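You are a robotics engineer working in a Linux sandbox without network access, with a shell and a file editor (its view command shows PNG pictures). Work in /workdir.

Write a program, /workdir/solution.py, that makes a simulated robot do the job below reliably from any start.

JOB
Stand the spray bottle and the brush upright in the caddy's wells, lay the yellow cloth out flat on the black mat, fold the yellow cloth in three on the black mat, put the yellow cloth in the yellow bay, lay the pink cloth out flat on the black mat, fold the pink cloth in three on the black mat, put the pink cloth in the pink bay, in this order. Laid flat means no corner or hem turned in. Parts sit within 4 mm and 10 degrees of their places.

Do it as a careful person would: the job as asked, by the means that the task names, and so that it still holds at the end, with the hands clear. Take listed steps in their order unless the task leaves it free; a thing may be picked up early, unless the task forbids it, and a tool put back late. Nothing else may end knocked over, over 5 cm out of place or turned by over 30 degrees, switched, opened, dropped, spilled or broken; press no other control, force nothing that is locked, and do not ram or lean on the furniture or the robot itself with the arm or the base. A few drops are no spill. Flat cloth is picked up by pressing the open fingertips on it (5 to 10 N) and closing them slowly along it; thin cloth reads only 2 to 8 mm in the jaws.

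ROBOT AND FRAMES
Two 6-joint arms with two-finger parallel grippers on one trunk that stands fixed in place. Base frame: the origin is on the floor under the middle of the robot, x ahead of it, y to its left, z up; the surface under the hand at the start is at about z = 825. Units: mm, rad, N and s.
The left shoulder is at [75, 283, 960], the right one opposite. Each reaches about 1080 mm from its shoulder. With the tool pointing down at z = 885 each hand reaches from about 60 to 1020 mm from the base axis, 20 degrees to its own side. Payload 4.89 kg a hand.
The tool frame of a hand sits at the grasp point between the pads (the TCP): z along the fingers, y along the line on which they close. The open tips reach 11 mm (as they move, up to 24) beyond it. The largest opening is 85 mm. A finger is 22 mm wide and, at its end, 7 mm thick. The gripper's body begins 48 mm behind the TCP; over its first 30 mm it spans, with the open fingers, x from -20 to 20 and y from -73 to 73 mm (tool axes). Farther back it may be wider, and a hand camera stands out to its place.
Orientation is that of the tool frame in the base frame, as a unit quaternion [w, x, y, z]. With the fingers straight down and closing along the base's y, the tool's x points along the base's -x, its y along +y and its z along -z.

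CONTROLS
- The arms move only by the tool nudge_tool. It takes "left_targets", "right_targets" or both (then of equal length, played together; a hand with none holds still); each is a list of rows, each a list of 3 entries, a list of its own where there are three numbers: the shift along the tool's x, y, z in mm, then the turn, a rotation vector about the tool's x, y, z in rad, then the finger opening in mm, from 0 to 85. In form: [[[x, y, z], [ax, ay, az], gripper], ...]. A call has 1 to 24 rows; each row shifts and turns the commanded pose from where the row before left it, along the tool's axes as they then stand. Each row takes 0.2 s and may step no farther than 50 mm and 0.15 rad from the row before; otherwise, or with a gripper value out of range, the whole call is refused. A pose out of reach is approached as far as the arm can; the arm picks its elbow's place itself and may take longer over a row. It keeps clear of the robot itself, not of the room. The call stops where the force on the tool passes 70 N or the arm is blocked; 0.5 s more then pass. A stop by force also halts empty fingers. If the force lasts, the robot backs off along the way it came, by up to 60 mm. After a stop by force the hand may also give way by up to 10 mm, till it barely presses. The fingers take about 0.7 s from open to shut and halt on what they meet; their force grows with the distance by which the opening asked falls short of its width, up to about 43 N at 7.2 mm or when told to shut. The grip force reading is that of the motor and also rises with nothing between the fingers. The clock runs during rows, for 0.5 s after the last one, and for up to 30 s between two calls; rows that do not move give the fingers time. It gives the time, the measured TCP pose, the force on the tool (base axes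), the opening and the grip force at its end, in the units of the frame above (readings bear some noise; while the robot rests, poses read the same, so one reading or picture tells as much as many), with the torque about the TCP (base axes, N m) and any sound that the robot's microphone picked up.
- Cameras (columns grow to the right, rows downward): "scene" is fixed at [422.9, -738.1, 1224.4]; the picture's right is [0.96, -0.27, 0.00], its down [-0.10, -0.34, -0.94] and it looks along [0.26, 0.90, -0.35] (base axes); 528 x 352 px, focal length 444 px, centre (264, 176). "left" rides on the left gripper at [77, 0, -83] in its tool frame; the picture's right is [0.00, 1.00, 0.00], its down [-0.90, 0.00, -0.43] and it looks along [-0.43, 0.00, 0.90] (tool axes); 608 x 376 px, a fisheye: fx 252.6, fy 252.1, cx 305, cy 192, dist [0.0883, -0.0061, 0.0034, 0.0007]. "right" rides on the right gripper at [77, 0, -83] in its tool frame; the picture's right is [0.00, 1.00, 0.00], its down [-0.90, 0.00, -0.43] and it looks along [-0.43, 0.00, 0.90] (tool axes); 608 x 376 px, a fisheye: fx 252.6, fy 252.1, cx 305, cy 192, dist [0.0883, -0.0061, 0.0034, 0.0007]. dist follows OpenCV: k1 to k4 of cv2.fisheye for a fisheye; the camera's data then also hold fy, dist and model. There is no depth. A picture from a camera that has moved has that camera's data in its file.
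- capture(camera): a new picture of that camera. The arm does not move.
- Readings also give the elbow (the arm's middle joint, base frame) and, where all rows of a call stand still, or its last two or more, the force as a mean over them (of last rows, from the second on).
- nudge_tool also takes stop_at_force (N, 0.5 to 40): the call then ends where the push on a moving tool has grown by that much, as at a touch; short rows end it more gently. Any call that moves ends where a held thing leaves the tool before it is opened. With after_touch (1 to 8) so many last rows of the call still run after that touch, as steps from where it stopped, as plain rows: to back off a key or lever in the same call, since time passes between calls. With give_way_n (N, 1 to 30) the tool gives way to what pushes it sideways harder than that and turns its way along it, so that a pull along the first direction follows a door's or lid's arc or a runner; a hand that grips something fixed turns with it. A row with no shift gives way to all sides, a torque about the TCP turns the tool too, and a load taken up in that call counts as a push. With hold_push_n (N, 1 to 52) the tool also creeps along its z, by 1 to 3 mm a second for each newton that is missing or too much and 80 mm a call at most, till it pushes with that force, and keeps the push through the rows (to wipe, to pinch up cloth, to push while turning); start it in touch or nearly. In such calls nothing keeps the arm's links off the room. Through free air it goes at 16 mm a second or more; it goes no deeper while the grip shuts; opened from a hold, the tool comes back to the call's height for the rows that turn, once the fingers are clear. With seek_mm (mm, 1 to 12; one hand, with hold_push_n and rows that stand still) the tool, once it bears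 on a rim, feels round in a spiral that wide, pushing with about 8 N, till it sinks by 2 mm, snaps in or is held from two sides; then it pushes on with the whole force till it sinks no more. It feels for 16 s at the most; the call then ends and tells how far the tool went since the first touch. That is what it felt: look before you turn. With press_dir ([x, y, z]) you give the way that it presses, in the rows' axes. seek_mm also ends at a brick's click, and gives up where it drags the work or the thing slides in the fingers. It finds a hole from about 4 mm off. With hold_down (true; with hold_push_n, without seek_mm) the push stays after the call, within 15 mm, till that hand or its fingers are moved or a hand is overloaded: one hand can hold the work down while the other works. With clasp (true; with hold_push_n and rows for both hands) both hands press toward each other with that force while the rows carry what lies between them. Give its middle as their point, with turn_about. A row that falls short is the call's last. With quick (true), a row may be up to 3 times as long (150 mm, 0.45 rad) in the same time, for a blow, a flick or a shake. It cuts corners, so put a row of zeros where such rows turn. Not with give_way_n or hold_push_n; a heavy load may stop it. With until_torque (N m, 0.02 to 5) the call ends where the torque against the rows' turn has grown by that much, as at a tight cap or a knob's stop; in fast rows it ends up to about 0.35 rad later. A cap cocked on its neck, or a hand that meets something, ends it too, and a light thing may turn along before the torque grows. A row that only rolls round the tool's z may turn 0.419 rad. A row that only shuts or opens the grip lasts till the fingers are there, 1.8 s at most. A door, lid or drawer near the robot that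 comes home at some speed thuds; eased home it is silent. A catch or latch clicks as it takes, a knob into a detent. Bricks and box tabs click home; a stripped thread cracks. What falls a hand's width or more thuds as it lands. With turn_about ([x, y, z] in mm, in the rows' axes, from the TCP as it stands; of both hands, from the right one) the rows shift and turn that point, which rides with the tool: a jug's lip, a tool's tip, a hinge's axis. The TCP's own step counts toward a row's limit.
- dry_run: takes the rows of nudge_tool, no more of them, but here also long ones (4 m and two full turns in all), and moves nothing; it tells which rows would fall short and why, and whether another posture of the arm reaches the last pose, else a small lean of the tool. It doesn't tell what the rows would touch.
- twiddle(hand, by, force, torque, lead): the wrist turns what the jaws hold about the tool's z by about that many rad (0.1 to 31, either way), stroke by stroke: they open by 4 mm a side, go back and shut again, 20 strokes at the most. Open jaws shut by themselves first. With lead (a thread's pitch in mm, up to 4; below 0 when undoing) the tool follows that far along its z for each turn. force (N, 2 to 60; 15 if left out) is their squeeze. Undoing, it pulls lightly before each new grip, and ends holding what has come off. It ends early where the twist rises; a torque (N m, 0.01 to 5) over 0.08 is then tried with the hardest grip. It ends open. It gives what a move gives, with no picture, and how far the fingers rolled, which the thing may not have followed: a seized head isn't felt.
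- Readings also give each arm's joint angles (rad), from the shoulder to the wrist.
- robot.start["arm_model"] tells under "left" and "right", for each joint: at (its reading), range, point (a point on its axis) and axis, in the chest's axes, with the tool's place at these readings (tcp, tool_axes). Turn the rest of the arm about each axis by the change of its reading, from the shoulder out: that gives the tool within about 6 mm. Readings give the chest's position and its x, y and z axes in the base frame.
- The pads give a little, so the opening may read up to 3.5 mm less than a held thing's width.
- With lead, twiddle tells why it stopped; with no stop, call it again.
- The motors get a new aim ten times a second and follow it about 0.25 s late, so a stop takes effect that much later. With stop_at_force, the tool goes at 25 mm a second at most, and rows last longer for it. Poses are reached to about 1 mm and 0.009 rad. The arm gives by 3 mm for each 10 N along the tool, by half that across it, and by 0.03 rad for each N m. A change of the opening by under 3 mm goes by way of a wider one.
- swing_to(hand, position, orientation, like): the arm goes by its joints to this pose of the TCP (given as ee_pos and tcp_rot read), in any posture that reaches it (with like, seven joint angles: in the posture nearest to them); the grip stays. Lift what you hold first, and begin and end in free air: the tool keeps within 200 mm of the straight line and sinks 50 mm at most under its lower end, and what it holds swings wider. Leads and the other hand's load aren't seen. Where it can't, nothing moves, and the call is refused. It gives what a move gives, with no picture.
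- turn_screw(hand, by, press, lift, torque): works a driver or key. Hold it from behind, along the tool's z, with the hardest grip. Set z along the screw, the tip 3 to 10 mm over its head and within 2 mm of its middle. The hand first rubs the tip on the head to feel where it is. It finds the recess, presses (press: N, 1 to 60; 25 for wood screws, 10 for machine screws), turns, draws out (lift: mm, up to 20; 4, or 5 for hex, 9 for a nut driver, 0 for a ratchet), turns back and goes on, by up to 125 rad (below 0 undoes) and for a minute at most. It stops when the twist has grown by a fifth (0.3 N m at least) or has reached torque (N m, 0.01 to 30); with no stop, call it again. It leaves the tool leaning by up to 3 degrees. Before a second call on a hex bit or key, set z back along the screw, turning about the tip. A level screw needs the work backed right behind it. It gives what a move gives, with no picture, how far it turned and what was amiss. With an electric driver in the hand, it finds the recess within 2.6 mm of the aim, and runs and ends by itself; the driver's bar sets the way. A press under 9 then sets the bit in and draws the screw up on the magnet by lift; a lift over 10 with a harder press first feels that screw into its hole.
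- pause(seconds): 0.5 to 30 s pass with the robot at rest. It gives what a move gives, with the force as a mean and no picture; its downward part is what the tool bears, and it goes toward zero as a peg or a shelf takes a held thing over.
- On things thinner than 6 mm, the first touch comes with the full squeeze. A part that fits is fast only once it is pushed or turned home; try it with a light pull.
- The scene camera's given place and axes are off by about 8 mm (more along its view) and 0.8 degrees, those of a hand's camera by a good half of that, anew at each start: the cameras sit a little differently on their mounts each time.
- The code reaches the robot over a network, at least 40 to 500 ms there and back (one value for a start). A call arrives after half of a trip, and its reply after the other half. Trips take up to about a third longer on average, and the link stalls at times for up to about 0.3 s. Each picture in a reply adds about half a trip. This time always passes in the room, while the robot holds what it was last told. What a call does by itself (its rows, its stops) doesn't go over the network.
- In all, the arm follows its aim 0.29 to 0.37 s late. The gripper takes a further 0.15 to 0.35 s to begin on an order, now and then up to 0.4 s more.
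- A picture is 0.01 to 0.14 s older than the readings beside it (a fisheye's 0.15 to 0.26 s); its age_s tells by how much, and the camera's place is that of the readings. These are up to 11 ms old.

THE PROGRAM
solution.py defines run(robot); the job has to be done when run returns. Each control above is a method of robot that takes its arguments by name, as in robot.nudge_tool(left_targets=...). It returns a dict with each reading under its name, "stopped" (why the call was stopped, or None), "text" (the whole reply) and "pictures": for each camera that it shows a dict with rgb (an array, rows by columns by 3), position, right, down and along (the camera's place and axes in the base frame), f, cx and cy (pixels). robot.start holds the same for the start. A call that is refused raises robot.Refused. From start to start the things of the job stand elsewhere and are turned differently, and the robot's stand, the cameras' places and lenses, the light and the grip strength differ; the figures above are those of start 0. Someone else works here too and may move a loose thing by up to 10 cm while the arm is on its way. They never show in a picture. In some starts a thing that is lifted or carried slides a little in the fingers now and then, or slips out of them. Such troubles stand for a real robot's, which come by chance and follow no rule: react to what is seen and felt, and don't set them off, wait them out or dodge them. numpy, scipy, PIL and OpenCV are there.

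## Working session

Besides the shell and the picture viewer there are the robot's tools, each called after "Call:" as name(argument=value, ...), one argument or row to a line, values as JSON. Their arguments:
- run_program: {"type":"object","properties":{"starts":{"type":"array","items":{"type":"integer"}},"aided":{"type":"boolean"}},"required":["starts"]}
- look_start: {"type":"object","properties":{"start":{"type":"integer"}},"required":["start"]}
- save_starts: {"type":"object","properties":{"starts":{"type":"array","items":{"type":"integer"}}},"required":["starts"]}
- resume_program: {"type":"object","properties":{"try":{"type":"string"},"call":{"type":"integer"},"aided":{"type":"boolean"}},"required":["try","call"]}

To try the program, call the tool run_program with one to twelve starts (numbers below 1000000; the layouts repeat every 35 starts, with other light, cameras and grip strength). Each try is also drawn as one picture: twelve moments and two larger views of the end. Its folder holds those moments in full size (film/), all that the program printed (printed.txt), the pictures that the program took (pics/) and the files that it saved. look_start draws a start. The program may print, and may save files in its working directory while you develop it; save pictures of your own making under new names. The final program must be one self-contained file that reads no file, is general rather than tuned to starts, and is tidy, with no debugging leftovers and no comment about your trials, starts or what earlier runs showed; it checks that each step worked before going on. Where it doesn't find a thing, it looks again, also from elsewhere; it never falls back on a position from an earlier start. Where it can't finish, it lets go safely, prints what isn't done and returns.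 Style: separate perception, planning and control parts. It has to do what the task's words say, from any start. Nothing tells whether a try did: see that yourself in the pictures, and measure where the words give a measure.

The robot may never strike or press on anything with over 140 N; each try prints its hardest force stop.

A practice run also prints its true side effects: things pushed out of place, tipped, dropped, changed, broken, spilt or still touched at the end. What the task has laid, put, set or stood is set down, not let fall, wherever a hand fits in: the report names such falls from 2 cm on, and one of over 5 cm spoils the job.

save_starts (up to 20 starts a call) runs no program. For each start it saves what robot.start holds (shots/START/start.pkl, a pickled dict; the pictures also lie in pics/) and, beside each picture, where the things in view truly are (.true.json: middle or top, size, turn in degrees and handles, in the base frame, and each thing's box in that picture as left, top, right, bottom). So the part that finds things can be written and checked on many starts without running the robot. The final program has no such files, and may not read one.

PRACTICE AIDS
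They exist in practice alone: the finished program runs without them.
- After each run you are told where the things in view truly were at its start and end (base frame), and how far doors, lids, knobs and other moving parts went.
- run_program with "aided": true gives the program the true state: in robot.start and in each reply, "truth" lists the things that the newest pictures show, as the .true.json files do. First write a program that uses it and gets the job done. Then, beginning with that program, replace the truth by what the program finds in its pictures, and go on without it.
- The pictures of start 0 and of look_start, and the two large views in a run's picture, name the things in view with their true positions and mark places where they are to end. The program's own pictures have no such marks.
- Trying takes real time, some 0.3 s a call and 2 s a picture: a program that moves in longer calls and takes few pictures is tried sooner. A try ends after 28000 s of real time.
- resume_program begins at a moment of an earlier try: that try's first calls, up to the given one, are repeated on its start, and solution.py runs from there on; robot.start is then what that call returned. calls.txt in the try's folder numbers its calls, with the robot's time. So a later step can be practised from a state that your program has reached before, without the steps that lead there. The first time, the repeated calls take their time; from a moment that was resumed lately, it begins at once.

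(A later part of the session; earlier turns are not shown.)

```bash
cd /workdir && cat src/40_control.py src/41_bench.py src/21_cloth.py src/60_run.py src/50_scene.py
```

```text
# ----------------------------------------------------------------------------
# Control: the two hands
# ----------------------------------------------------------------------------

MAX_ROWS, ROW_TURN = 24, 0.145
GIVE = 0.3                      # mm that the arm yields along the tool for each newton


class Hands:
    """Moves the hands to poses in the base frame and keeps the latest readings."""

    def __init__(self, robot):
        self.robot, self.reading = robot, robot.start
        self.aim = {h: self._measured(h, min(self.width(h), OPEN)) for h in HANDS}
        self.mount_error = {h: np.zeros(6) for h in HANDS}

    def pos(self, hand):
        return np.array(self.reading[hand + "_ee_pos"], float) + TIP * self.axes(hand)[:, 2]

    def axes(self, hand):
        w, x, y, z = self.reading[hand + "_tcp_rot"]
        return Rotation.from_quat([x, y, z, w]).as_matrix()

    def width(self, hand):
        return float(self.reading[hand + "_gripper_width"])

    def force(self, hand):
        return np.array(self.reading[hand + "_ft_force"], float)

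    def look(self, hand):
        picture = self.robot.capture(camera=hand)["pictures"][hand]
        return View(picture, hand, self.width(hand), self.mount_error[hand])

    def move(self, goals, step=45.0, rest=0, **options):
        """Takes each hand through its poses, both in step. False if the move ended early."""
        return self.play(self.paths(goals, step, rest), **options)

    def paths(self, goals, step=45.0, rest=0):
        goals = {h: [g] if isinstance(g, Pose) else list(g) for h, g in goals.items()}
        at = {h: self.aim[h] for h in goals}
        paths = {h: [] for h in goals}
        for leg in range(max(len(g) for g in goals.values())):
            to = {h: Pose(*(old if new is None else new for old, new in zip(at[h], g[min(leg, len(g) - 1)])))
                  for h, g in goals.items()}
            rows = int(np.ceil(max(self._rows_needed(at[h], to[h], step) for h in goals)))
            for h in goals:
                paths[h] += [blend(at[h], to[h], k / rows)._replace(grip=to[h].grip) for k in range(1, rows + 1)]
            at = to
        return {h: path + path[-1:] * rest for h, path in paths.items()}

    def least_gap(self, paths):
        """How near the hands come to each other on these paths."""
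        rows = len(next(iter(paths.values())))
        return min(gap_between(*(paths[h][k] if h in paths else self.aim[h] for h in HANDS)) for k in range(rows))

    @staticmethod
    def _rows_needed(a, b, step):
        return max(norm(b.p - a.p) / step, np.hypot(b.yaw - a.yaw, norm(b.lean - a.lean)) / ROW_TURN, 1)

    def play(self, paths, **options):
        DEBUG_gap(self, paths)
        if self.least_gap(paths) < min(gap_between(*self.aim.values()), 0.0) - 7:
            raise Failed("the hands are in each other's way")
        for first in range(0, len(next(iter(paths.values()))), MAX_ROWS):
            part = {h: path[first:first + MAX_ROWS] for h, path in paths.items()}
            rows = {h + "_targets": self._rows(h, path) for h, path in part.items()}
            self.reading = self.robot.nudge_tool(**rows, **options)
            arrived = [self._follow(h, path, options) for h, path in part.items()]
            if self.reading["stopped"] or not all(arrived):
                DEBUG_stop(self, part, arrived)
                return False
        return True

    def press(self, paths, push, **options):
        """Plays paths while the hands keep pushing straight down."""
        options["hold_push_n"] = push
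        if len(paths) == 1:
            (hand,) = paths
            options["press_dir"] = (-UP @ tool_axes(self.aim[hand])).tolist()
        return self.play(paths, **options)

    def _rows(self, hand, path):
        rows, last = [], self.aim[hand]
        for pose in path:
            back = tool_axes(last).T
            turn = Rotation.from_matrix(back @ tool_axes(pose)).as_rotvec()
            rows.append([(back @ (tcp(pose) - tcp(last))).tolist(), turn.tolist(), float(np.clip(pose.grip, 0, OPEN))])
            last = pose
        return rows

    def _measured(self, hand, grip):
        yaw, lean = yaw_and_lean(self.axes(hand))
        return Pose(self.pos(hand), wrap(yaw, arm_heading(hand, self.pos(hand))), grip, lean)

    def _follow(self, hand, path, options):
        """Keeps the aim in step with the robot's commanded pose. False if the hand fell short."""
        end = path[-1]
        here = self._measured(hand, end.grip)
        askew = Rotation.from_matrix(tool_axes(end).T @ self.axes(hand)).magnitude()
        pressed = "hold_push_n" in options
        arrived = (norm(end.p - here.p) < 15.0 or pressed) and askew < 0.06
        DEBUG_follow(self, hand, path, here, askew, options)
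        if self.reading["stopped"] or not arrived:
            self.aim[hand] = end._replace(p=here.p) if askew < 0.02 else here
        elif pressed:
            self.aim[hand] = end._replace(p=here.p - GIVE * self.force(hand)[2] * UP)
        elif norm(self.force(hand)) < 4.0 and norm(end.p - here.p) > 1.5:
            self.aim[hand] = end._replace(p=here.p)
        else:
            self.aim[hand] = end
        return arrived


# ----------------------------------------------------------------------------
# Control: getting about over the table
# ----------------------------------------------------------------------------

PARKED = {LEFT: (-150.0, 330.0), RIGHT: (60.0, -310.0)}
STROKE_PUSH = 3.0


class Bench:
    """The hands at work over the mat."""

    def __init__(self, hands, mat):
        self.hands, self.mat = hands, mat

    def where(self, hand):
        return self.mat.local(self.hands.aim[hand].p)

    def parked(self, hand):
        p = self.mat.world(PARKED[hand], 200.0)
        middle = arm_heading(hand, p)
        return Pose(p, np.clip(self.hands.aim[hand].yaw, middle - 2.2, middle + 2.2), OPEN, UPRIGHT)

    def alone(self, hand, goal):
        """Takes one hand to a pose and the other out of its way."""
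        self.travel({hand: goal, OTHER[hand]: self.parked(OTHER[hand])})

    def stroke(self, shifts):
        """Slides fingertips that nearly touch along the surface while they press on it."""
        goals = {h: Pose(self.hands.aim[h].p + self.mat.along(shift)) for h, shift in shifts.items()}
        paths = self.hands.paths(goals, step=6.0)
        self.hands.press({h: [self.hands.aim[h]] * 4 + path for h, path in paths.items()}, STROKE_PUSH)

    def clear(self):
        """Lowers whatever the hands still hold till it bears, lets it go and parks both hands."""
        hands = self.hands
        for hand in HANDS:
            if hands.aim[hand].grip == 0 and hands.width(hand) > LEAST_CLOTH:
                hands.move({hand: Pose(self.mat.world(self.where(hand), 12.0))}, step=4.0, stop_at_force=3.0)
                hands.move({hand: Pose(grip=min(hands.width(hand) + 25, OPEN))})
                hands.move({hand: raised(hands.aim[hand], 60.0)})
        self.travel({h: self.parked(h) for h in HANDS})

    def _route(self, hand, goal, detour=0.0):
        """Up, across and down to a pose; a detour leads round by a place farther from the other hand."""
        aim, here, there = self.hands.aim[hand], self.where(hand), self.mat.local(goal.p)
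        if norm((there - here)[:2]) < 45 and abs(goal.yaw - aim.yaw) < 0.5 and not detour:
            return [goal]
        other = self.where(OTHER[hand])[:2]
        start, end = (self.mat.world(p[:2] + detour * unit(p[:2] - other), max(p[2], CLEAR)) for p in (here, there))
        return [within_reach(hand, aim._replace(p=start)), within_reach(hand, goal._replace(p=end)), goal]

    def travel(self, goals):
        """Takes hands to their poses: together, or one by one where they would meet."""
        orders = ([list(goals)], [[h] for h in goals], [[h] for h in reversed(goals)])
        ways = [(order, detour) for detour in (0.0, 40.0, 90.0) for order in orders]
        least = min(LEAST_GAP, gap_between(*(self.hands.aim[h] for h in HANDS))) - 2
        way = next((way for way in ways if self._gap_on(goals, *way) >= least), None)
        if way is None and len(goals) == 2:
            self.hands.move({h: self._route(h, self.parked(h), 40.0) for h in HANDS})
            way = max(ways, key=lambda way: self._gap_on(goals, *way))
        if way is None:
            way = max(ways, key=lambda way: self._gap_on(goals, *way))
        for group in way[0]:
            self.hands.move({h: self._route(h, goals[h], way[1]) for h in group})

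    def _gap_on(self, goals, order, detour):
        hands, start, gaps = self.hands, dict(self.hands.aim), []
        for group in order:
            paths = hands.paths({h: self._route(h, goals[h], detour) for h in group})
            gaps.append(hands.least_gap(paths))
            hands.aim.update({h: path[-1] for h, path in paths.items()})
        hands.aim = start
        return min(gaps)


# ----------------------------------------------------------------------------
# Perception: cloth
# ----------------------------------------------------------------------------

Dye = namedtuple("Dye", "hues saturation weights")
DYES = {"yellow": Dye((17, 35), 110, (0.5, 0.5, -1.0)), "pink": Dye((150, 179), 55, (1.0, -1.0, 0.0))}

# A point of the rim that sticks out; trust (0 to 1) tells how much it looks like a cut corner,
# and bends how crooked the rim is after and before it.
Corner = namedtuple("Corner", "at inward trust bends", defaults=((0.0, 0.0),))


def colour_mask(rgb, colour):
    """Where the colour shows, out to half its strength at a blurred edge."""
    dye = DYES[colour]
    hue, saturation, value = cv2.split(cv2.cvtColor(rgb, cv2.COLOR_RGB2HSV))
    strength = cv2.GaussianBlur(rgb.astype(np.float32) @ np.float32(dye.weights), (0, 0), 1.0)
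    right_hue = (hue > dye.hues[0]) & (hue < dye.hues[1]) & (value > 25)
    pure = cv2.morphologyEx((right_hue & (saturation > dye.saturation)).astype(np.uint8), cv2.MORPH_OPEN, disc(1))
    if not pure.any():
        return pure > 0
    core = cv2.erode(cv2.morphologyEx(pure, cv2.MORPH_CLOSE, disc(3)), disc(8))
    full = cv2.dilate(strength * pure, disc(7))
    rim = (cv2.dilate(pure, disc(4)) > 0) & (strength > 0.5 * full) & (strength > 0.25 * np.median(strength[pure > 0]))
    return rim | (core > 0)


def disc(radius):
    return cv2.getStructuringElement(cv2.MORPH_ELLIPSE, (2 * radius + 1,) * 2)


def fit_line(points):
    """Middle, direction (first to last point) and scatter of points along a line."""
    middle = points.mean(0)
    along = np.linalg.svd(points - middle, full_matrices=False)[2][0]
    along = along * np.sign(along @ (points[-1] - points[0]))
    return middle, along, cross2(points - middle, along).std()


class Outline:
    """The rim of a cloth seen from above: points a millimetre apart, anticlockwise; and dark creases within it."""

    def __init__(self, points, hidden, creases):
        self.points, self.hidden, self.creases = points, hidden, creases
        twice = cross2(points, np.roll(points, -1, 0))
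        self.area = twice.sum() / 2
        self.centre = ((points + np.roll(points, -1, 0)) * twice[:, None]).sum(0) / (3 * twice.sum())
        self.corners = self._corners()

    def rim_point(self, i):
        p, n = self.points, len(self.points)
        return Corner(p[i], unit(perp(p[(i + 15) % n] - p[i - 15])), 0.0)

    def _corners(self):
        p, n = self.points, len(self.points)
        before, after = p - np.roll(p, 9, 0), np.roll(p, -9, 0) - p
        turn = np.arctan2(cross2(before, after), (before * after).sum(1))
        corners = []
        for i in np.flatnonzero(turn > deg(25)):
            near = np.arange(i - 12, i + 13) % n
            if turn[i] == turn[near].max() and not self.hidden[near].any():
                inward = unit(perp(unit(p[(i + 20) % n] - p[(i + 3) % n]) + unit(p[i - 3] - p[i - 20])))
                bends = [fit_line(p[(i + s * np.arange(4, 60)) % n])[2] for s in (1, -1)]
                corners.append(Corner(p[i], inward, (self._squareness(i, 18) + self._squareness(i, 40)) / 2, bends))
        return corners

    def _squareness(self, i, leg):
        """How well two straight hems of this length meet in a sharp right angle at point i."""
        p, n = self.points, len(self.points)
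        (m0, d0, e0), (m1, d1, e1) = (fit_line(p[(i + s * np.arange(4, leg)) % n]) for s in (-1, 1))
        if abs(cross2(d0, d1)) < 0.3:
            return 0.0
        meet = m0 + d0 * cross2(m1 - m0, d1) / cross2(d0, d1)
        angle = np.arccos(np.clip(d0 @ d1, -1, 1))
        rounding = max(norm(p[np.arange(i - 8, i + 9) % n] - meet).min() - 1.5, 0)
        return np.exp(-((angle - np.pi / 2) / deg(20)) ** 2 - (rounding / 2.5) ** 2 - ((e0 + e1) * 15 / leg) ** 2)


def find_creases(rgb, rim):
    """The pixels within a contour that lie in narrow shadows."""
    inside = cv2.fillPoly(np.zeros(rgb.shape[:2], np.uint8), [rim], 1)
    red = cv2.GaussianBlur(rgb[..., 0].astype(np.float32), (0, 0), 2) * inside
    depth = cv2.morphologyEx(red, cv2.MORPH_BLACKHAT, disc(14))
    return (depth > 0.07 * np.median(red[inside > 0])) & (cv2.erode(inside, disc(6)) > 0)


def find_cloth(view, frame, colour, allowed, centre=(0, 0), half=270, h=1.0):
    """The outline of the largest patch of the colour within allowed(u, v); None if there is none."""
    step = 0.5
    grid = square_grid(centre, half, step)
    rgb, seen = view.from_above(frame, grid, h)
    seen &= allowed(grid[..., 0], grid[..., 1])
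    mask = colour_mask(rgb * seen[..., None], colour).astype(np.uint8)
    rims = cv2.findContours(mask, cv2.RETR_EXTERNAL, cv2.CHAIN_APPROX_NONE)[0]
    rim = max(rims, key=cv2.contourArea, default=None)
    if rim is None or cv2.contourArea(rim) * step ** 2 < 1500:
        return None
    cols, rows = rim[:, 0].T
    unseen = cv2.dilate(np.pad(~seen, 1, constant_values=True).astype(np.uint8), disc(3))[1:-1, 1:-1]
    points = gaussian_filter1d(grid[rows, cols], 1.5, axis=0, mode="wrap")
    length = np.r_[0, np.cumsum(norm(np.diff(points, axis=0)))]
    even = np.arange(0, length[-1], 1.0)
    hidden = np.interp(even, length, unseen[rows, cols]) > 0
    points = np.stack([np.interp(even, length, points[:, k]) for k in (0, 1)], 1)
    outline = Outline(points, hidden, grid[::2, ::2][find_creases(rgb, rim)[::2, ::2]])
    DEBUG_outline(rgb, grid, outline)
    return outline


class Box:
    """The rectangle that most of an outline follows; its axes a and b are those nearest u and v."""

    def __init__(self, outline):
        p = outline.points[~outline.hidden]
        along = np.roll(p, -8, 0) - np.roll(p, 8, 0)
        headings = np.arctan2(along[:, 1], along[:, 0])
        angle = np.angle(np.exp(4j * headings).sum()) / 4
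        for width in deg([20, 10, 5]):
            off = wrap(headings - angle, 0, np.pi / 2)
            angle += np.average(off, weights=np.exp(-(off / width) ** 2) + 1e-9)
        self.angle, self.axes = angle, np.array([direction(angle), perp(direction(angle))])
        limits = np.zeros((2, 2))
        for k, axis in enumerate(self.axes):
            for side, sign in enumerate((-1, 1)):
                facing = np.abs(wrap(headings - heading(perp(sign * axis)))) < deg(20)
                reach = (p[facing] if facing.sum() > 15 else p) @ axis * sign
                limits[k, side] = sign * np.percentile(reach, 65 if facing.sum() > 15 else 100)
        self.size = limits[:, 1] - limits[:, 0]
        self.centre = limits.mean(1) @ self.axes
        self.outline = outline

    def point(self, ab):
        return self.centre + np.asarray(ab, float) @ self.axes

    def corner(self, signs):
        return self.point(np.asarray(signs) * self.size / 2)

    def inward(self, signs):
        return unit(-np.asarray(signs, float) @ self.axes)

    def missing(self, signs):
        """How far the cloth stays short of a corner of the box, along the diagonal."""
        return ((self.outline.points - self.corner(signs)) @ self.inward(signs)).min()

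    def tip(self, signs):
        """The cloth's own corner nearest to one of the box; its trust is nil if the rim is blunt there."""
        near = [c for c in self.outline.corners if norm(c.at - self.corner(signs)) < 60]
        blunt = Corner(self.corner(signs) + self.missing(signs) * self.inward(signs), self.inward(signs), 0.0)
        return max(near + [blunt], key=lambda corner: corner.trust)

    def misfit(self):
        """How far the outline strays from the box at most."""
        outside = np.abs((self.outline.points - self.centre) @ self.axes.T) - self.size / 2
        return np.abs(outside.max(1)).max()

    def hem_point(self, k, side, across):
        """The point of the rim on one side along axis k, at a given place along the other."""
        local = (self.outline.points - self.centre) @ self.axes.T
        near = local[(local[:, k] * side > 0) & (np.abs(local[:, 1 - k] - across) < 8), k]
        reach = np.median(near) if len(near) else side * self.size[k] / 2
        return self.centre + reach * self.axes[k] + across * self.axes[1 - k]

    def roughest_side(self):
        """The way out to the hem that is least straight."""
        hems = {(k, side): np.array([self.hem_point(k, side, across) for across in range(-105, 106, 15)])
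                for k in (0, 1) for side in (-1, 1)}
        k, side = max(hems, key=lambda key: fit_line(hems[key])[2])
        return side * self.axes[k]

    def spread(self):
        """Whether the cloth lies open, though perhaps rumpled."""
        return self.outline.area > 0.87 * CLOTH_SIDE ** 2 and np.abs(self.size - CLOTH_SIDE).max() < 28

    def blunt_corners(self):
        return [signs for signs in BOX_CORNERS if self.tip(signs).trust < 0.25]

    def creased_at(self, signs):
        """Whether shadows on the cloth show a fold on top of it at a corner."""
        return (norm(self.outline.creases - self.corner(signs)) < 2 * self.missing(signs) + 25).sum() > 10

    def _on_mat(self):
        return np.abs(self.outline.points).max() < MAT_SIDE / 2 - 3 and abs(self.angle) < deg(8)

    def flat(self):
        """Whether the cloth lies on the mat at its full size, with straight hems and four sharp corners."""
        return (self.outline.area > 0.97 * CLOTH_SIDE ** 2 and np.abs(self.size - CLOTH_SIDE).max() < 6 and self._on_mat()
                and self.misfit() < 6 and not self.blunt_corners() and max(map(self.missing, BOX_CORNERS)) < 5)

    def nearly_flat(self):
        """Whether it lies so but for small tucks at its rim."""
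        return (self.outline.area > 0.94 * CLOTH_SIDE ** 2 and np.abs(self.size - CLOTH_SIDE).max() < 12 and self._on_mat()
                and self.misfit() < 15)

    def folded_to(self, width):
        slack = 0.06 * width + 6
        return abs(self.size[0] - width) < slack and abs(self.size[1] - CLOTH_SIDE) < 16 and self.misfit() < slack + 1


BOX_CORNERS = ((-1, -1), (1, -1), (1, 1), (-1, 1))

# A folded cloth in its bay: its middle and its turn, in the bay's frame.
Strip = namedtuple("Strip", "centre angle")


def trailing(view, mat, colour, u):
    """How far cloth that hangs from the hands, on the mat's line at u, reaches out behind them."""
    grid = square_grid((0, 0), MAT_SIDE / 2, 1.0)
    rgb, seen = view.from_above(mat, grid)
    behind = u - grid[colour_mask(rgb * seen[..., None], colour), 0]
    return np.sort(behind)[-200] if len(behind) > 200 else 0.0


class BayPicture:
    """A bay and its surroundings from above, a pixel to the millimetre. Its floor has the colour of its cloth,
    so the cloth is found by what has changed since a picture of the empty bay."""

    HALF = 190

    def __init__(self, view, bay):
        self.bay, self.grid = bay, square_grid((0, 0), self.HALF, 1.0)
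        self.rgb, self.seen = view.from_above(bay, self.grid, 3.0)
        self.wall_tops = view.from_above(bay, self.grid, WALL_HEIGHT)[0]
        self.light = np.log(cv2.GaussianBlur(self.rgb.astype(np.float32), (0, 0), 1.2) + 10)

    def strip(self, empty):
        """The folded cloth, found by the shadow along its edges; None if no strip of the right size shows."""
        change, options = (self.light - empty.light)[..., 0], []
        ticks = self.grid[0, :, 0]
        for angle in deg(np.arange(-12, 12.1, 1.0)):
            turn = cv2.getRotationMatrix2D((self.HALF - 0.5,) * 2, -np.degrees(angle), 1.0)
            upright = cv2.warpAffine(change, turn, change.shape)[::-1]
            sides, side_steps = paired_edges(ticks, upright[np.abs(ticks) < 105].mean(0), 56, (76, 96))
            between = (ticks > sides[0] + 8) & (ticks < sides[1] - 8)
            ends, end_steps = paired_edges(ticks, upright[:, between].mean(1), 139, (232, 262))
            options.append((np.r_[side_steps, end_steps], Strip(turned(np.array([sides.mean(), ends.mean()]), angle), angle)))
        steps, strip = max(options, key=lambda option: option[0] @ (1, 1, 0.3, 0.3))
        log('   strip', strip, (steps * 1000).round())
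        return strip if steps.mean() > 0.008 else None

    def over_walls(self, colour):
        """Along how many millimetres the bay's walls are covered with the colour."""
        points, normals = rectangle_rim(BAY_SIZE + 5, 1.0, 0.0)
        across = points[:, None] + normals[:, None] * np.arange(-3, 4)[:, None]
        cols, rows = np.int32(self.HALF + across[..., 0]), np.int32(self.HALF - across[..., 1])
        hue, saturation, _ = cv2.split(cv2.cvtColor(self.wall_tops[rows, cols], cv2.COLOR_RGB2HSV))
        dye = DYES[colour]
        return ((hue > dye.hues[0]) & (hue < dye.hues[1]) & (saturation > 0.8 * dye.saturation)).all(1).sum()

    def likely_cloth(self, empty, colour):
        """Places that have the colour, in the base frame: first those round which most has changed."""
        seen = self.seen & empty.seen
        change = self.light - empty.light
        change = np.abs(change - np.median(change[seen], 0)).max(-1) * seen
        coloured = cv2.erode(np.uint8(colour_mask(self.rgb, colour) & seen), disc(6))
        evidence = (cv2.GaussianBlur(np.minimum(change, 0.2), (0, 0), 22) * coloured)[::12, ::12].ravel()
        order = np.argsort(-evidence)
        return self.bay.world(self.grid[::12, ::12].reshape(-1, 2)[order[evidence[order] > 0.01]])


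def paired_edges(ticks, profile, reach, widths):
    """Where a profile rises most and, so much farther on, falls most; and by how much a millimetre."""
    slope = gaussian_filter1d(profile, 1.5, order=1)
    width = ticks[None] - ticks[:, None]
    allowed = (ticks[:, None] > -reach) & (ticks[None] < reach) & (width >= widths[0]) & (width <= widths[1])
    low, high = np.unravel_index(np.argmax(np.where(allowed, slope[:, None] - slope[None], -np.inf)), width.shape)
    return ticks[[low, high]], np.array([slope[low], -slope[high]])


# ----------------------------------------------------------------------------
# The job: its steps in their order
# ----------------------------------------------------------------------------

def work_through(robot, scene, steps):
    """Does the steps in their order, up to one that fails twice; gives what is amiss with each, or None."""
    amiss = dict.fromkeys(steps, "an earlier step failed")
    for name, step in steps.items():
        for _ in range(2):
            try:
                amiss[name] = step()
                break
            except (Failed, robot.Refused) as trouble:
                log('FAILED', trouble)
                amiss[name] = str(trouble)
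                scene.bench.clear()
        else:
            return amiss, False
    return amiss, True


def run(robot):
    robot = DEBUG_begin(robot)
    try:
        scene = Scene(Hands(robot))
        things = ThingsJob(scene)
        steps = {f"stand the {thing.name} in its well": partial(things.stand_in_well, thing) for thing in THINGS}
        steps.update({f"lay out, fold and put away the {colour} cloth": ClothJob(scene, colour).do for colour in DEBUG_colours()})
        amiss, through = work_through(robot, scene, steps)
        say(scene.hands, 'PASS')
        if through:             # each step looks first, so this only does again what has come undone since
            amiss, _ = work_through(robot, scene, steps)
        scene.bench.clear()
        say(scene.hands, 'END')
    except (Failed, robot.Refused) as trouble:
        print(f"The job is not done: {trouble}.")
        return
    undone = [f"Not done: {name}; {trouble}." for name, trouble in amiss.items() if trouble]
    print("\n".join(undone) or "Both things stand in their wells and both cloths lie folded in their bays.")


# ----------------------------------------------------------------------------
# The job: getting to know the table
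# ----------------------------------------------------------------------------

MOST_SECONDS = 2000.0
# Each hand's poses (place, height, heading on the mat) for pictures that measure its camera's mount.
MOUNT_VIEWS = ((LEFT, (-40, 60), 206, 90), (LEFT, (0, -50), 125, -75), (RIGHT, (60, 0), 206, 15), (RIGHT, (-50, 0), 125, 165))


class Scene:
    """The mat and the caddy, and what the hands have to keep clear of."""

    def __init__(self, hands):
        self.hands = hands
        self.mat = self._measure_mat()
        self.bench = Bench(hands, self.mat)
        self.obstacles = Obstacles()

    def _measure_mat(self):
        hands = self.hands
        views = [View(hands.robot.start["pictures"][h], h, hands.width(h)) for h in HANDS]
        for shift in ((0, 0), (60, 80), (60, -160), (-120, 80)):
            if any(shift):
                hands.move({h: Pose(hands.aim[h].p + np.r_[shift, 0]) for h in HANDS})
                views = [hands.look(h) for h in HANDS]
            mat = find_mat(views)
            if mat is None:
                continue
            bench = Bench(hands, mat)
            for hand, place, height, turn in MOUNT_VIEWS:
                bench.alone(hand, Pose(mat.world(place, height), mat.yaw + deg(turn), OPEN, UPRIGHT))
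                views.append(hands.look(hand))
            mat, mounts, scatter = fit_mounts(views, mat)
            log("CAL", mat.origin.round(2).tolist(), ",", round(float(np.degrees(mat.yaw)), 3), ",", [mounts[h].round(5).tolist() for h in HANDS], "#", scatter); say(hands, "cal")
            if scatter < 1.0:
                hands.mount_error = mounts
                return mat
        raise Failed("the mat was not found")

    def mind_time(self):
        if self.hands.reading["t"] > MOST_SECONDS:
            raise Failed("it has taken too long")

    def floor_at(self, p):
        """The height of the table, the mat or the caddy's floor under a point; None off the table."""
        place = self.mat.local(p)[:2]
        if place.min() < TABLE_EDGE - 10 or place.max() > 520:
            return None
        if (np.abs(self.obstacles.caddy.local(p)[:2]) < CADDY_SIZE / 2).all():
            return self.obstacles.caddy.origin[2]
        return self.mat.origin[2] if np.abs(place).max() < MAT_SIDE / 2 else TABLE_Z

    def measure_caddy(self, over=(17.0, -30.0)):
        """Looks down on the caddy, which stands loose, and notes where it now is; gives that view."""
        known = self.obstacles.caddy
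        places = [self.mat.world(place) for place in ((300, 0), (300, 140), (200, -60), (380, 20))]
        for place in ([known.world(over)] if known else []) + places:
            pose = Pose(np.r_[place[:2], self.mat.origin[2] + 231], self.mat.yaw, OPEN, UPRIGHT)
            self.bench.alone(RIGHT, within_reach(RIGHT, pose))
            view = self.hands.look(RIGHT)
            caddy = (known and fit_caddy(view, known)) or find_caddy(view)
            if caddy:
                log('CADDY', caddy.origin.round(1), round(np.degrees(caddy.yaw), 2))
                self.obstacles.note_caddy(caddy)
                return view
        raise Failed("the caddy was not found")
```

```bash
cd /workdir && python3 dev/scoops.py 022; cat dev/dbg.py; cat dev/e0.py dev/e16.py
```

```text
1179 y w1 167 w2 81 m 4.9 | L  -1/ 4  77/ 1 | R   1/ 1  78/ 2 | w3.2 w4.1 | [-6. -0.]  hL [66, 107] hR [69, 71] [-0.8  0.9  7. ] top 32
1179 p w1 168 w2 81 m 5.1 | L   1/ 2  78/ 1 | R   1/ 1  79/ 2 | w3.2 w4.5 | [-8.  2.]  hL [79, 106] hR [74, 77] [1.7 1.3 8. ] top 25
1180 y w1 165 w2 89 m 5.6 | L   2/ 2  78/ 1 | R   1/10  83/11 | w3.8 w2.7 | [-10.   8.]  hL [78, 109] hR [62, 91] [ 0.6 -0.6  6. ] top 31
1180 p w1 168 w2 81 m 6.7 | L   1/ 6  76/16 | R   4/ 1  80/ 7 | w3.5 w3.4 | [ 2. 24.]  hL [67, 88] hR [72, 73] [ 3.3 -2.1  6. ] top 25
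1181 y w1 155 w2 85 m 4.0 | L   2/ 4  83/15 | R   1/11  86/ 3 | w3.1 w2.8 | [  0. -12.]  hL [64, 71] hR [50, 102] [4.8 2.1 6. ] top 21
1181 p w1 171 w2 91 m 4.3 | L   4/11  91/ 3 | R   2/ 9  91/ 3 | w3.2 w3.8 | [14.  4.]  hL [69, 79] hR [49, 76] [-5.   1.9  4. ] top 20
1182 y w1 165 w2 82 m 5.4 | L   2/ 1  79/ 4 | R   1/ 8  80/15 | w3.7 w2.8 | [4. 4.]  hL [78, 90] hR [79, 105] [ 2.2 -1.4  7. ] top 38
1182 p w1 168 w2 85 m 4.1 | L   3/ 2  83/15 | R   4/ 1  80/ 2 | w3.5 w3.3 | [-10.  22.]  hL [69, 112] hR [81, 89] [ 1.6 -6.2  8. ] top 30
1183 y w1 167 w2 89 m 5.6 | L   1/11  87/ 8 | R   2/ 5  78/ 8 | w3.3 w3.3 | [-10.  -6.]  hL [50, 106] hR [65, 81] [-1.2 -1.   6. ] top 22
1184 y w1 169 w2 86 m 5.5 | L   0/ 3  78/ 1 | R  -2/ 2  81/13 | w3.8 w5.5 | [-8.  2.]  hL [70, 116] hR [69, 78] [-2.9 -1.4  8. ] top 29
1184 p w1 169 w2 81 m 5.0 | L  -3/ 1  74/ 1 | R  -0/ 1  76/ 1 | w7.4 w2.8 | [-12.  10.]  hL [71, 104] hR [66, 116] [ 0.4 -3.4  8. ] top 35
1185 y w1 156 w2 84 m 8.6 | L   5/16  77/ 7 | R   8/ 9  78/ 1 | w3.3 w3.9 | [ 8. -6.]  hL [58, 62] hR [71, 118] [-5.6 -2.1  7. ] top 30
1185 p w1 163 w2 88 m 3.7 | L   3/ 9  81/12 | R   2/12  86/ 7 | w3.3 w3.5 | [-6. -6.]  hL [58, 91] hR [48, 103] [-4.6  1.1  6. ] top 20
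1186 y w1 166 w2 85 m 3.5 | L   1/ 8  80/15 | R   1/ 2  80/16 | w3.3 w3.2 | [-8. 20.]  hL [51, 90] hR [64, 96] [-6.6 -4.1  7. ] top 21
1187 y w1 168 w2 82 m 5.1 | L   0/ 4  75/ 1 | R  -0/ 1  78/ 1 | w4.1 w3.8 | [-4. -2.]  hL [65, 87] hR [67, 70] [-1.6 -1.7  9. ] top 26
1187 p w1 168 w2 82 m 3.7 | L  -2/ 1  75/ 1 | R   0/ 2  77/ 1 | w6.7 w7.7 | [-4. 14.]  hL [67, 106] hR [70, 80] [-0.4 -1.  10. ] top 29
1188 y w1 166 w2 84 m 6.3 | L   2/ 2  78/ 2 | R   1/ 8  82/14 | w11.8 w2.9 | [ 18. -10.]  hL [59, 64] hR [76, 109] [-5.  -5.8  4. ] top 20
1189 y w1 170 w2 82 m 6.2 | L  -1/ 1  77/ 1 | R   1/ 3  76/ 6 | w9.1 w8.8 | [66. 64.]  hL [1, 103] hR [3, 106] [-28.7  -1.1  11. ] top 38
1190 y w1 167 w2 92 m 5.4 | L   1/ 2  91/10 | R   4/10  83/16 | w4.5 w2.7 | [-18.  -2.]  hL [70, 107] hR [51, 105] [-0.3  0.6  4. ] top 23
1190 p w1 171 w2 82 m 4.7 | L  -2/ 7  81/ 1 | R   4/14  77/ 1 | w2.9 w3.8 | [18. -2.]  hL [66, 69] hR [68, 88] [-6.  -2.5 10. ] top 31

import time, json, os
T0 = time.time()
def truth(r, name):
    for t in r.get('truth') or []:
        if t['name'] == name: return t
def log(*a):
    with open('log.txt', 'a') as f: print(*a, file=f)
def say(H, tag, *hs):
    r = H.reading
    log(tag, 't', r['t'], *[f"{h[0]} w{r[h + '_gripper_width']}" for h in hs], 'wall %.0f' % (time.time() - T0))
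def load_view(f, hand=None, opening=85, mount=np.zeros(6)):
    p = json.load(open(f[:-4] + '.json')); p['rgb'] = cv2.imread(f)[..., ::-1].copy()
    return View(p, hand or ('left' if 'left' in f else 'right'), opening, mount)
np.set_printoptions(precision=2, suppress=True, linewidth=160)
_n = [0]
def DEBUG_outline(rgb, grid, o, tag=''):
    img = np.ascontiguousarray(rgb[..., ::-1]); step = grid[0, 1, 0] - grid[0, 0, 0]
    px = lambda p: (int((p[0] - grid[0, 0, 0]) / step), int((grid[0, 0, 1] - p[1]) / step))
    for p in o.points[::6]: cv2.circle(img, px(p), 1, (255, 255, 0))
    for p in o.points[o.hidden]: cv2.circle(img, px(p), 1, (255, 0, 255))
    for k in o.corners:
        cv2.line(img, px(k.at - 3 * k.inward), px(k.at - 14 * k.inward), (0, 0, 255), 2)
        cv2.putText(img, '%d' % (100 * k.trust), px(k.at - 22 * k.inward), 0, 1.1, (0, 200, 0), 3)
    cv2.putText(img, 'A=%d' % (o.area / 100), (5, img.shape[0] - 10), 0, 1.2, (0, 0, 255), 2)
    _n[0] += 1
    cv2.imwrite('top_%02d%s.jpg' % (_n[0], tag), img)

def DEBUG_stop(H, part, arrived):
    st = H.reading['stopped']
    if st and 'as much as was asked' in st: return
    log('  !! SHORT', st, *[(h, p[-1].p.round(), round(float(np.degrees(p[-1].yaw))), H.pos(h), round(float(np.degrees(H.aim[h].yaw)))) for h, p in part.items()], H.reading['text'].split('chest axes')[-1][50:])
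def variant(robot):
    x = round(float(robot.start['pictures']['left']['position'][0]))
    return {517: 0, 485: 1, 482: 2, 483: 2, 305: 3, 545: 4, 477: 5}.get(x, 0)
def DEBUG_follow(H, hand, path, here, askew, options):
    with open('follow.txt', 'a') as f:
        print(H.reading['t'], hand, 'err', (here.p - path[-1].p).round(1), 'askew %.3f' % askew, 'laststep %.0f' % (norm(path[-1].p - path[-2].p) if len(path) > 1 else -1), 'F', H.force(hand), options, bool(H.reading['stopped']), file=f)
def DEBUG_gap(H, paths):
    g = H.least_gap(paths)
    if g < 10: log('  !! GAP', round(g), 't', H.reading['t'])
_s = [0]
def DEBUG_snap(H, hand, tag):
    _s[0] += 1; cv2.imwrite('s%02d_%s_%s.jpg' % (_s[0], hand[0], tag), H.look(hand).rgb[40:310, 155:455, ::-1])

def DEBUG_level(H, hands, idle):
    for h in hands:
        ax = direction(H.aim[h].yaw)
        log('   lvl', h[0], 'tilt %.1f' % (1000 * H.axes(h)[2, 1]), 'tq %.0f' % ((H.torque(h) - idle[h])[:2] @ ax), 'Fz %.1f' % H.force(h)[2], 'z %.1f' % (H.pos(h)[2] - 827 + tip_rise(H.aim[h].grip)))
def variant(robot): return int(robot.start['pictures']['left']['rgb'].astype(int).sum()) % 1009

def DEBUG_caddy(m, n, p, grow):
    side = {}
    for mi, ni, pi in zip(m, n, p): side.setdefault(('yp'[int(pi[0] > 0)], int(ni[0]), int(ni[1])), []).append(mi)
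    log('   caddyfit grow %.2f' % grow, {''.join(map(str, k)): (round(float(np.median(v)), 1), len(v)) for k, v in sorted(side.items())})
def DEBUG_well(thing, circle, good): log('   wellfit', thing.name, circle.round(2), good.sum())

def DEBUG_box(J, box):
    log('BOX', box.centre.round(), box.size.round(), round(np.degrees(box.angle), 1), [round(box.missing(s)) for s in BOX_CORNERS], [int(100 * box.tip(s).trust) for s in BOX_CORNERS], round(box.misfit(), 1), 'cr', len(box.outline.creases), 'A %.3f' % (box.outline.area / CLOTH_SIDE ** 2), DEBUG_true(J, J.mat))
def kinds(lay): return ''.join('Q' if abs(turned(lay.pinches[h].inward, lay.turns[h]) @ lay.lane.left) > 0.7 else 'P' for h in HANDS)
def DEBUG_drop(job, thing, poses): return poses

LAST = {}
def DEBUG_watch(robot):
    class R:
        start, Refused = robot.start, robot.Refused
        def __getattr__(s, k): return getattr(robot, k)
        def capture(s, **k):
            r = robot.capture(**k); LAST['r'] = r; return r
    return R()
def DEBUG_true(J, F):
    t = truth(LAST.get('r', {}), J.colour + ' cloth')
    if not t: return ''
    c = F.local(t['corners']); c = c[np.argsort(np.arctan2(*(c - c.mean(0))[:, 1::-1].T))]
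    return 'TRUE %s top %.0f %s' % (F.local(t['centre']).round(1), t['top_z'] - F.origin[2], ' '.join('%.0f,%.0f,%.0f' % tuple(p) for p in c))
def DEBUG_folded(J, tag, box):
    log(tag, box.centre.round(1), box.size.round(), round(np.degrees(box.angle), 1), round(box.misfit(), 1), box.folded_to(STRIP_WIDTH), DEBUG_true(J, J.mat))
NAMES = {'spray bottle': 'screen spray bottle', 'brush': 'dusting brush'}
def DEBUG_thing(thing):
    t = truth(LAST.get('r', {}), NAMES[thing.name])
    return 'TRUE %s top %s' % (t.get('centre'), t.get('top_z')) if t else ''
def DEBUG_begin(robot):
    global VAR
    robot = DEBUG_watch(robot); VAR = variant(robot); log('VAR', VAR); DEBUG_setup()
    return robot
def DEBUG_setup(): pass
def DEBUG_colours(): return DYES
FORCE = []
def DEBUG_force(J, what):
    if (J.colour, what) in FORCE:
        FORCE.remove((J.colour, what)); log('FORCED', what); return True
    return False
def DEBUG_lose(J):
    for h in HANDS:
        if DEBUG_force(J, 'lose ' + h): J.hands.move({h: Pose(grip=20.0)}); J.hands.move({h: Pose(J.hands.aim[h].p + 25 * UP)}); J.hands.move({h: [Pose(grip=0.0), Pose(J.hands.aim[h].p - 25 * UP)]}, rest=3)
def DEBUG_bay(J, view):
    import pickle
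    _s[0] += 1; t = truth(LAST.get('r', {}), J.colour + ' cloth'); b = J._bay()
    pickle.dump((view.__dict__, b.origin, b.yaw, J.colour, t), open('bay%02d.pkl' % _s[0], 'wb'))
    cv2.imwrite('bay%02d.jpg' % _s[0], view.from_above(b, square_grid((0, 0), 170, 0.7), 3.0)[0][..., ::-1])
MOST_SECONDS = 1400.0
MOST_SECONDS = 1300.0
def DEBUG_setup():
    if VAR % 2 == 0: FORCE.append(('pink', 'fold1'))
    log('PLAN', FORCE)
```

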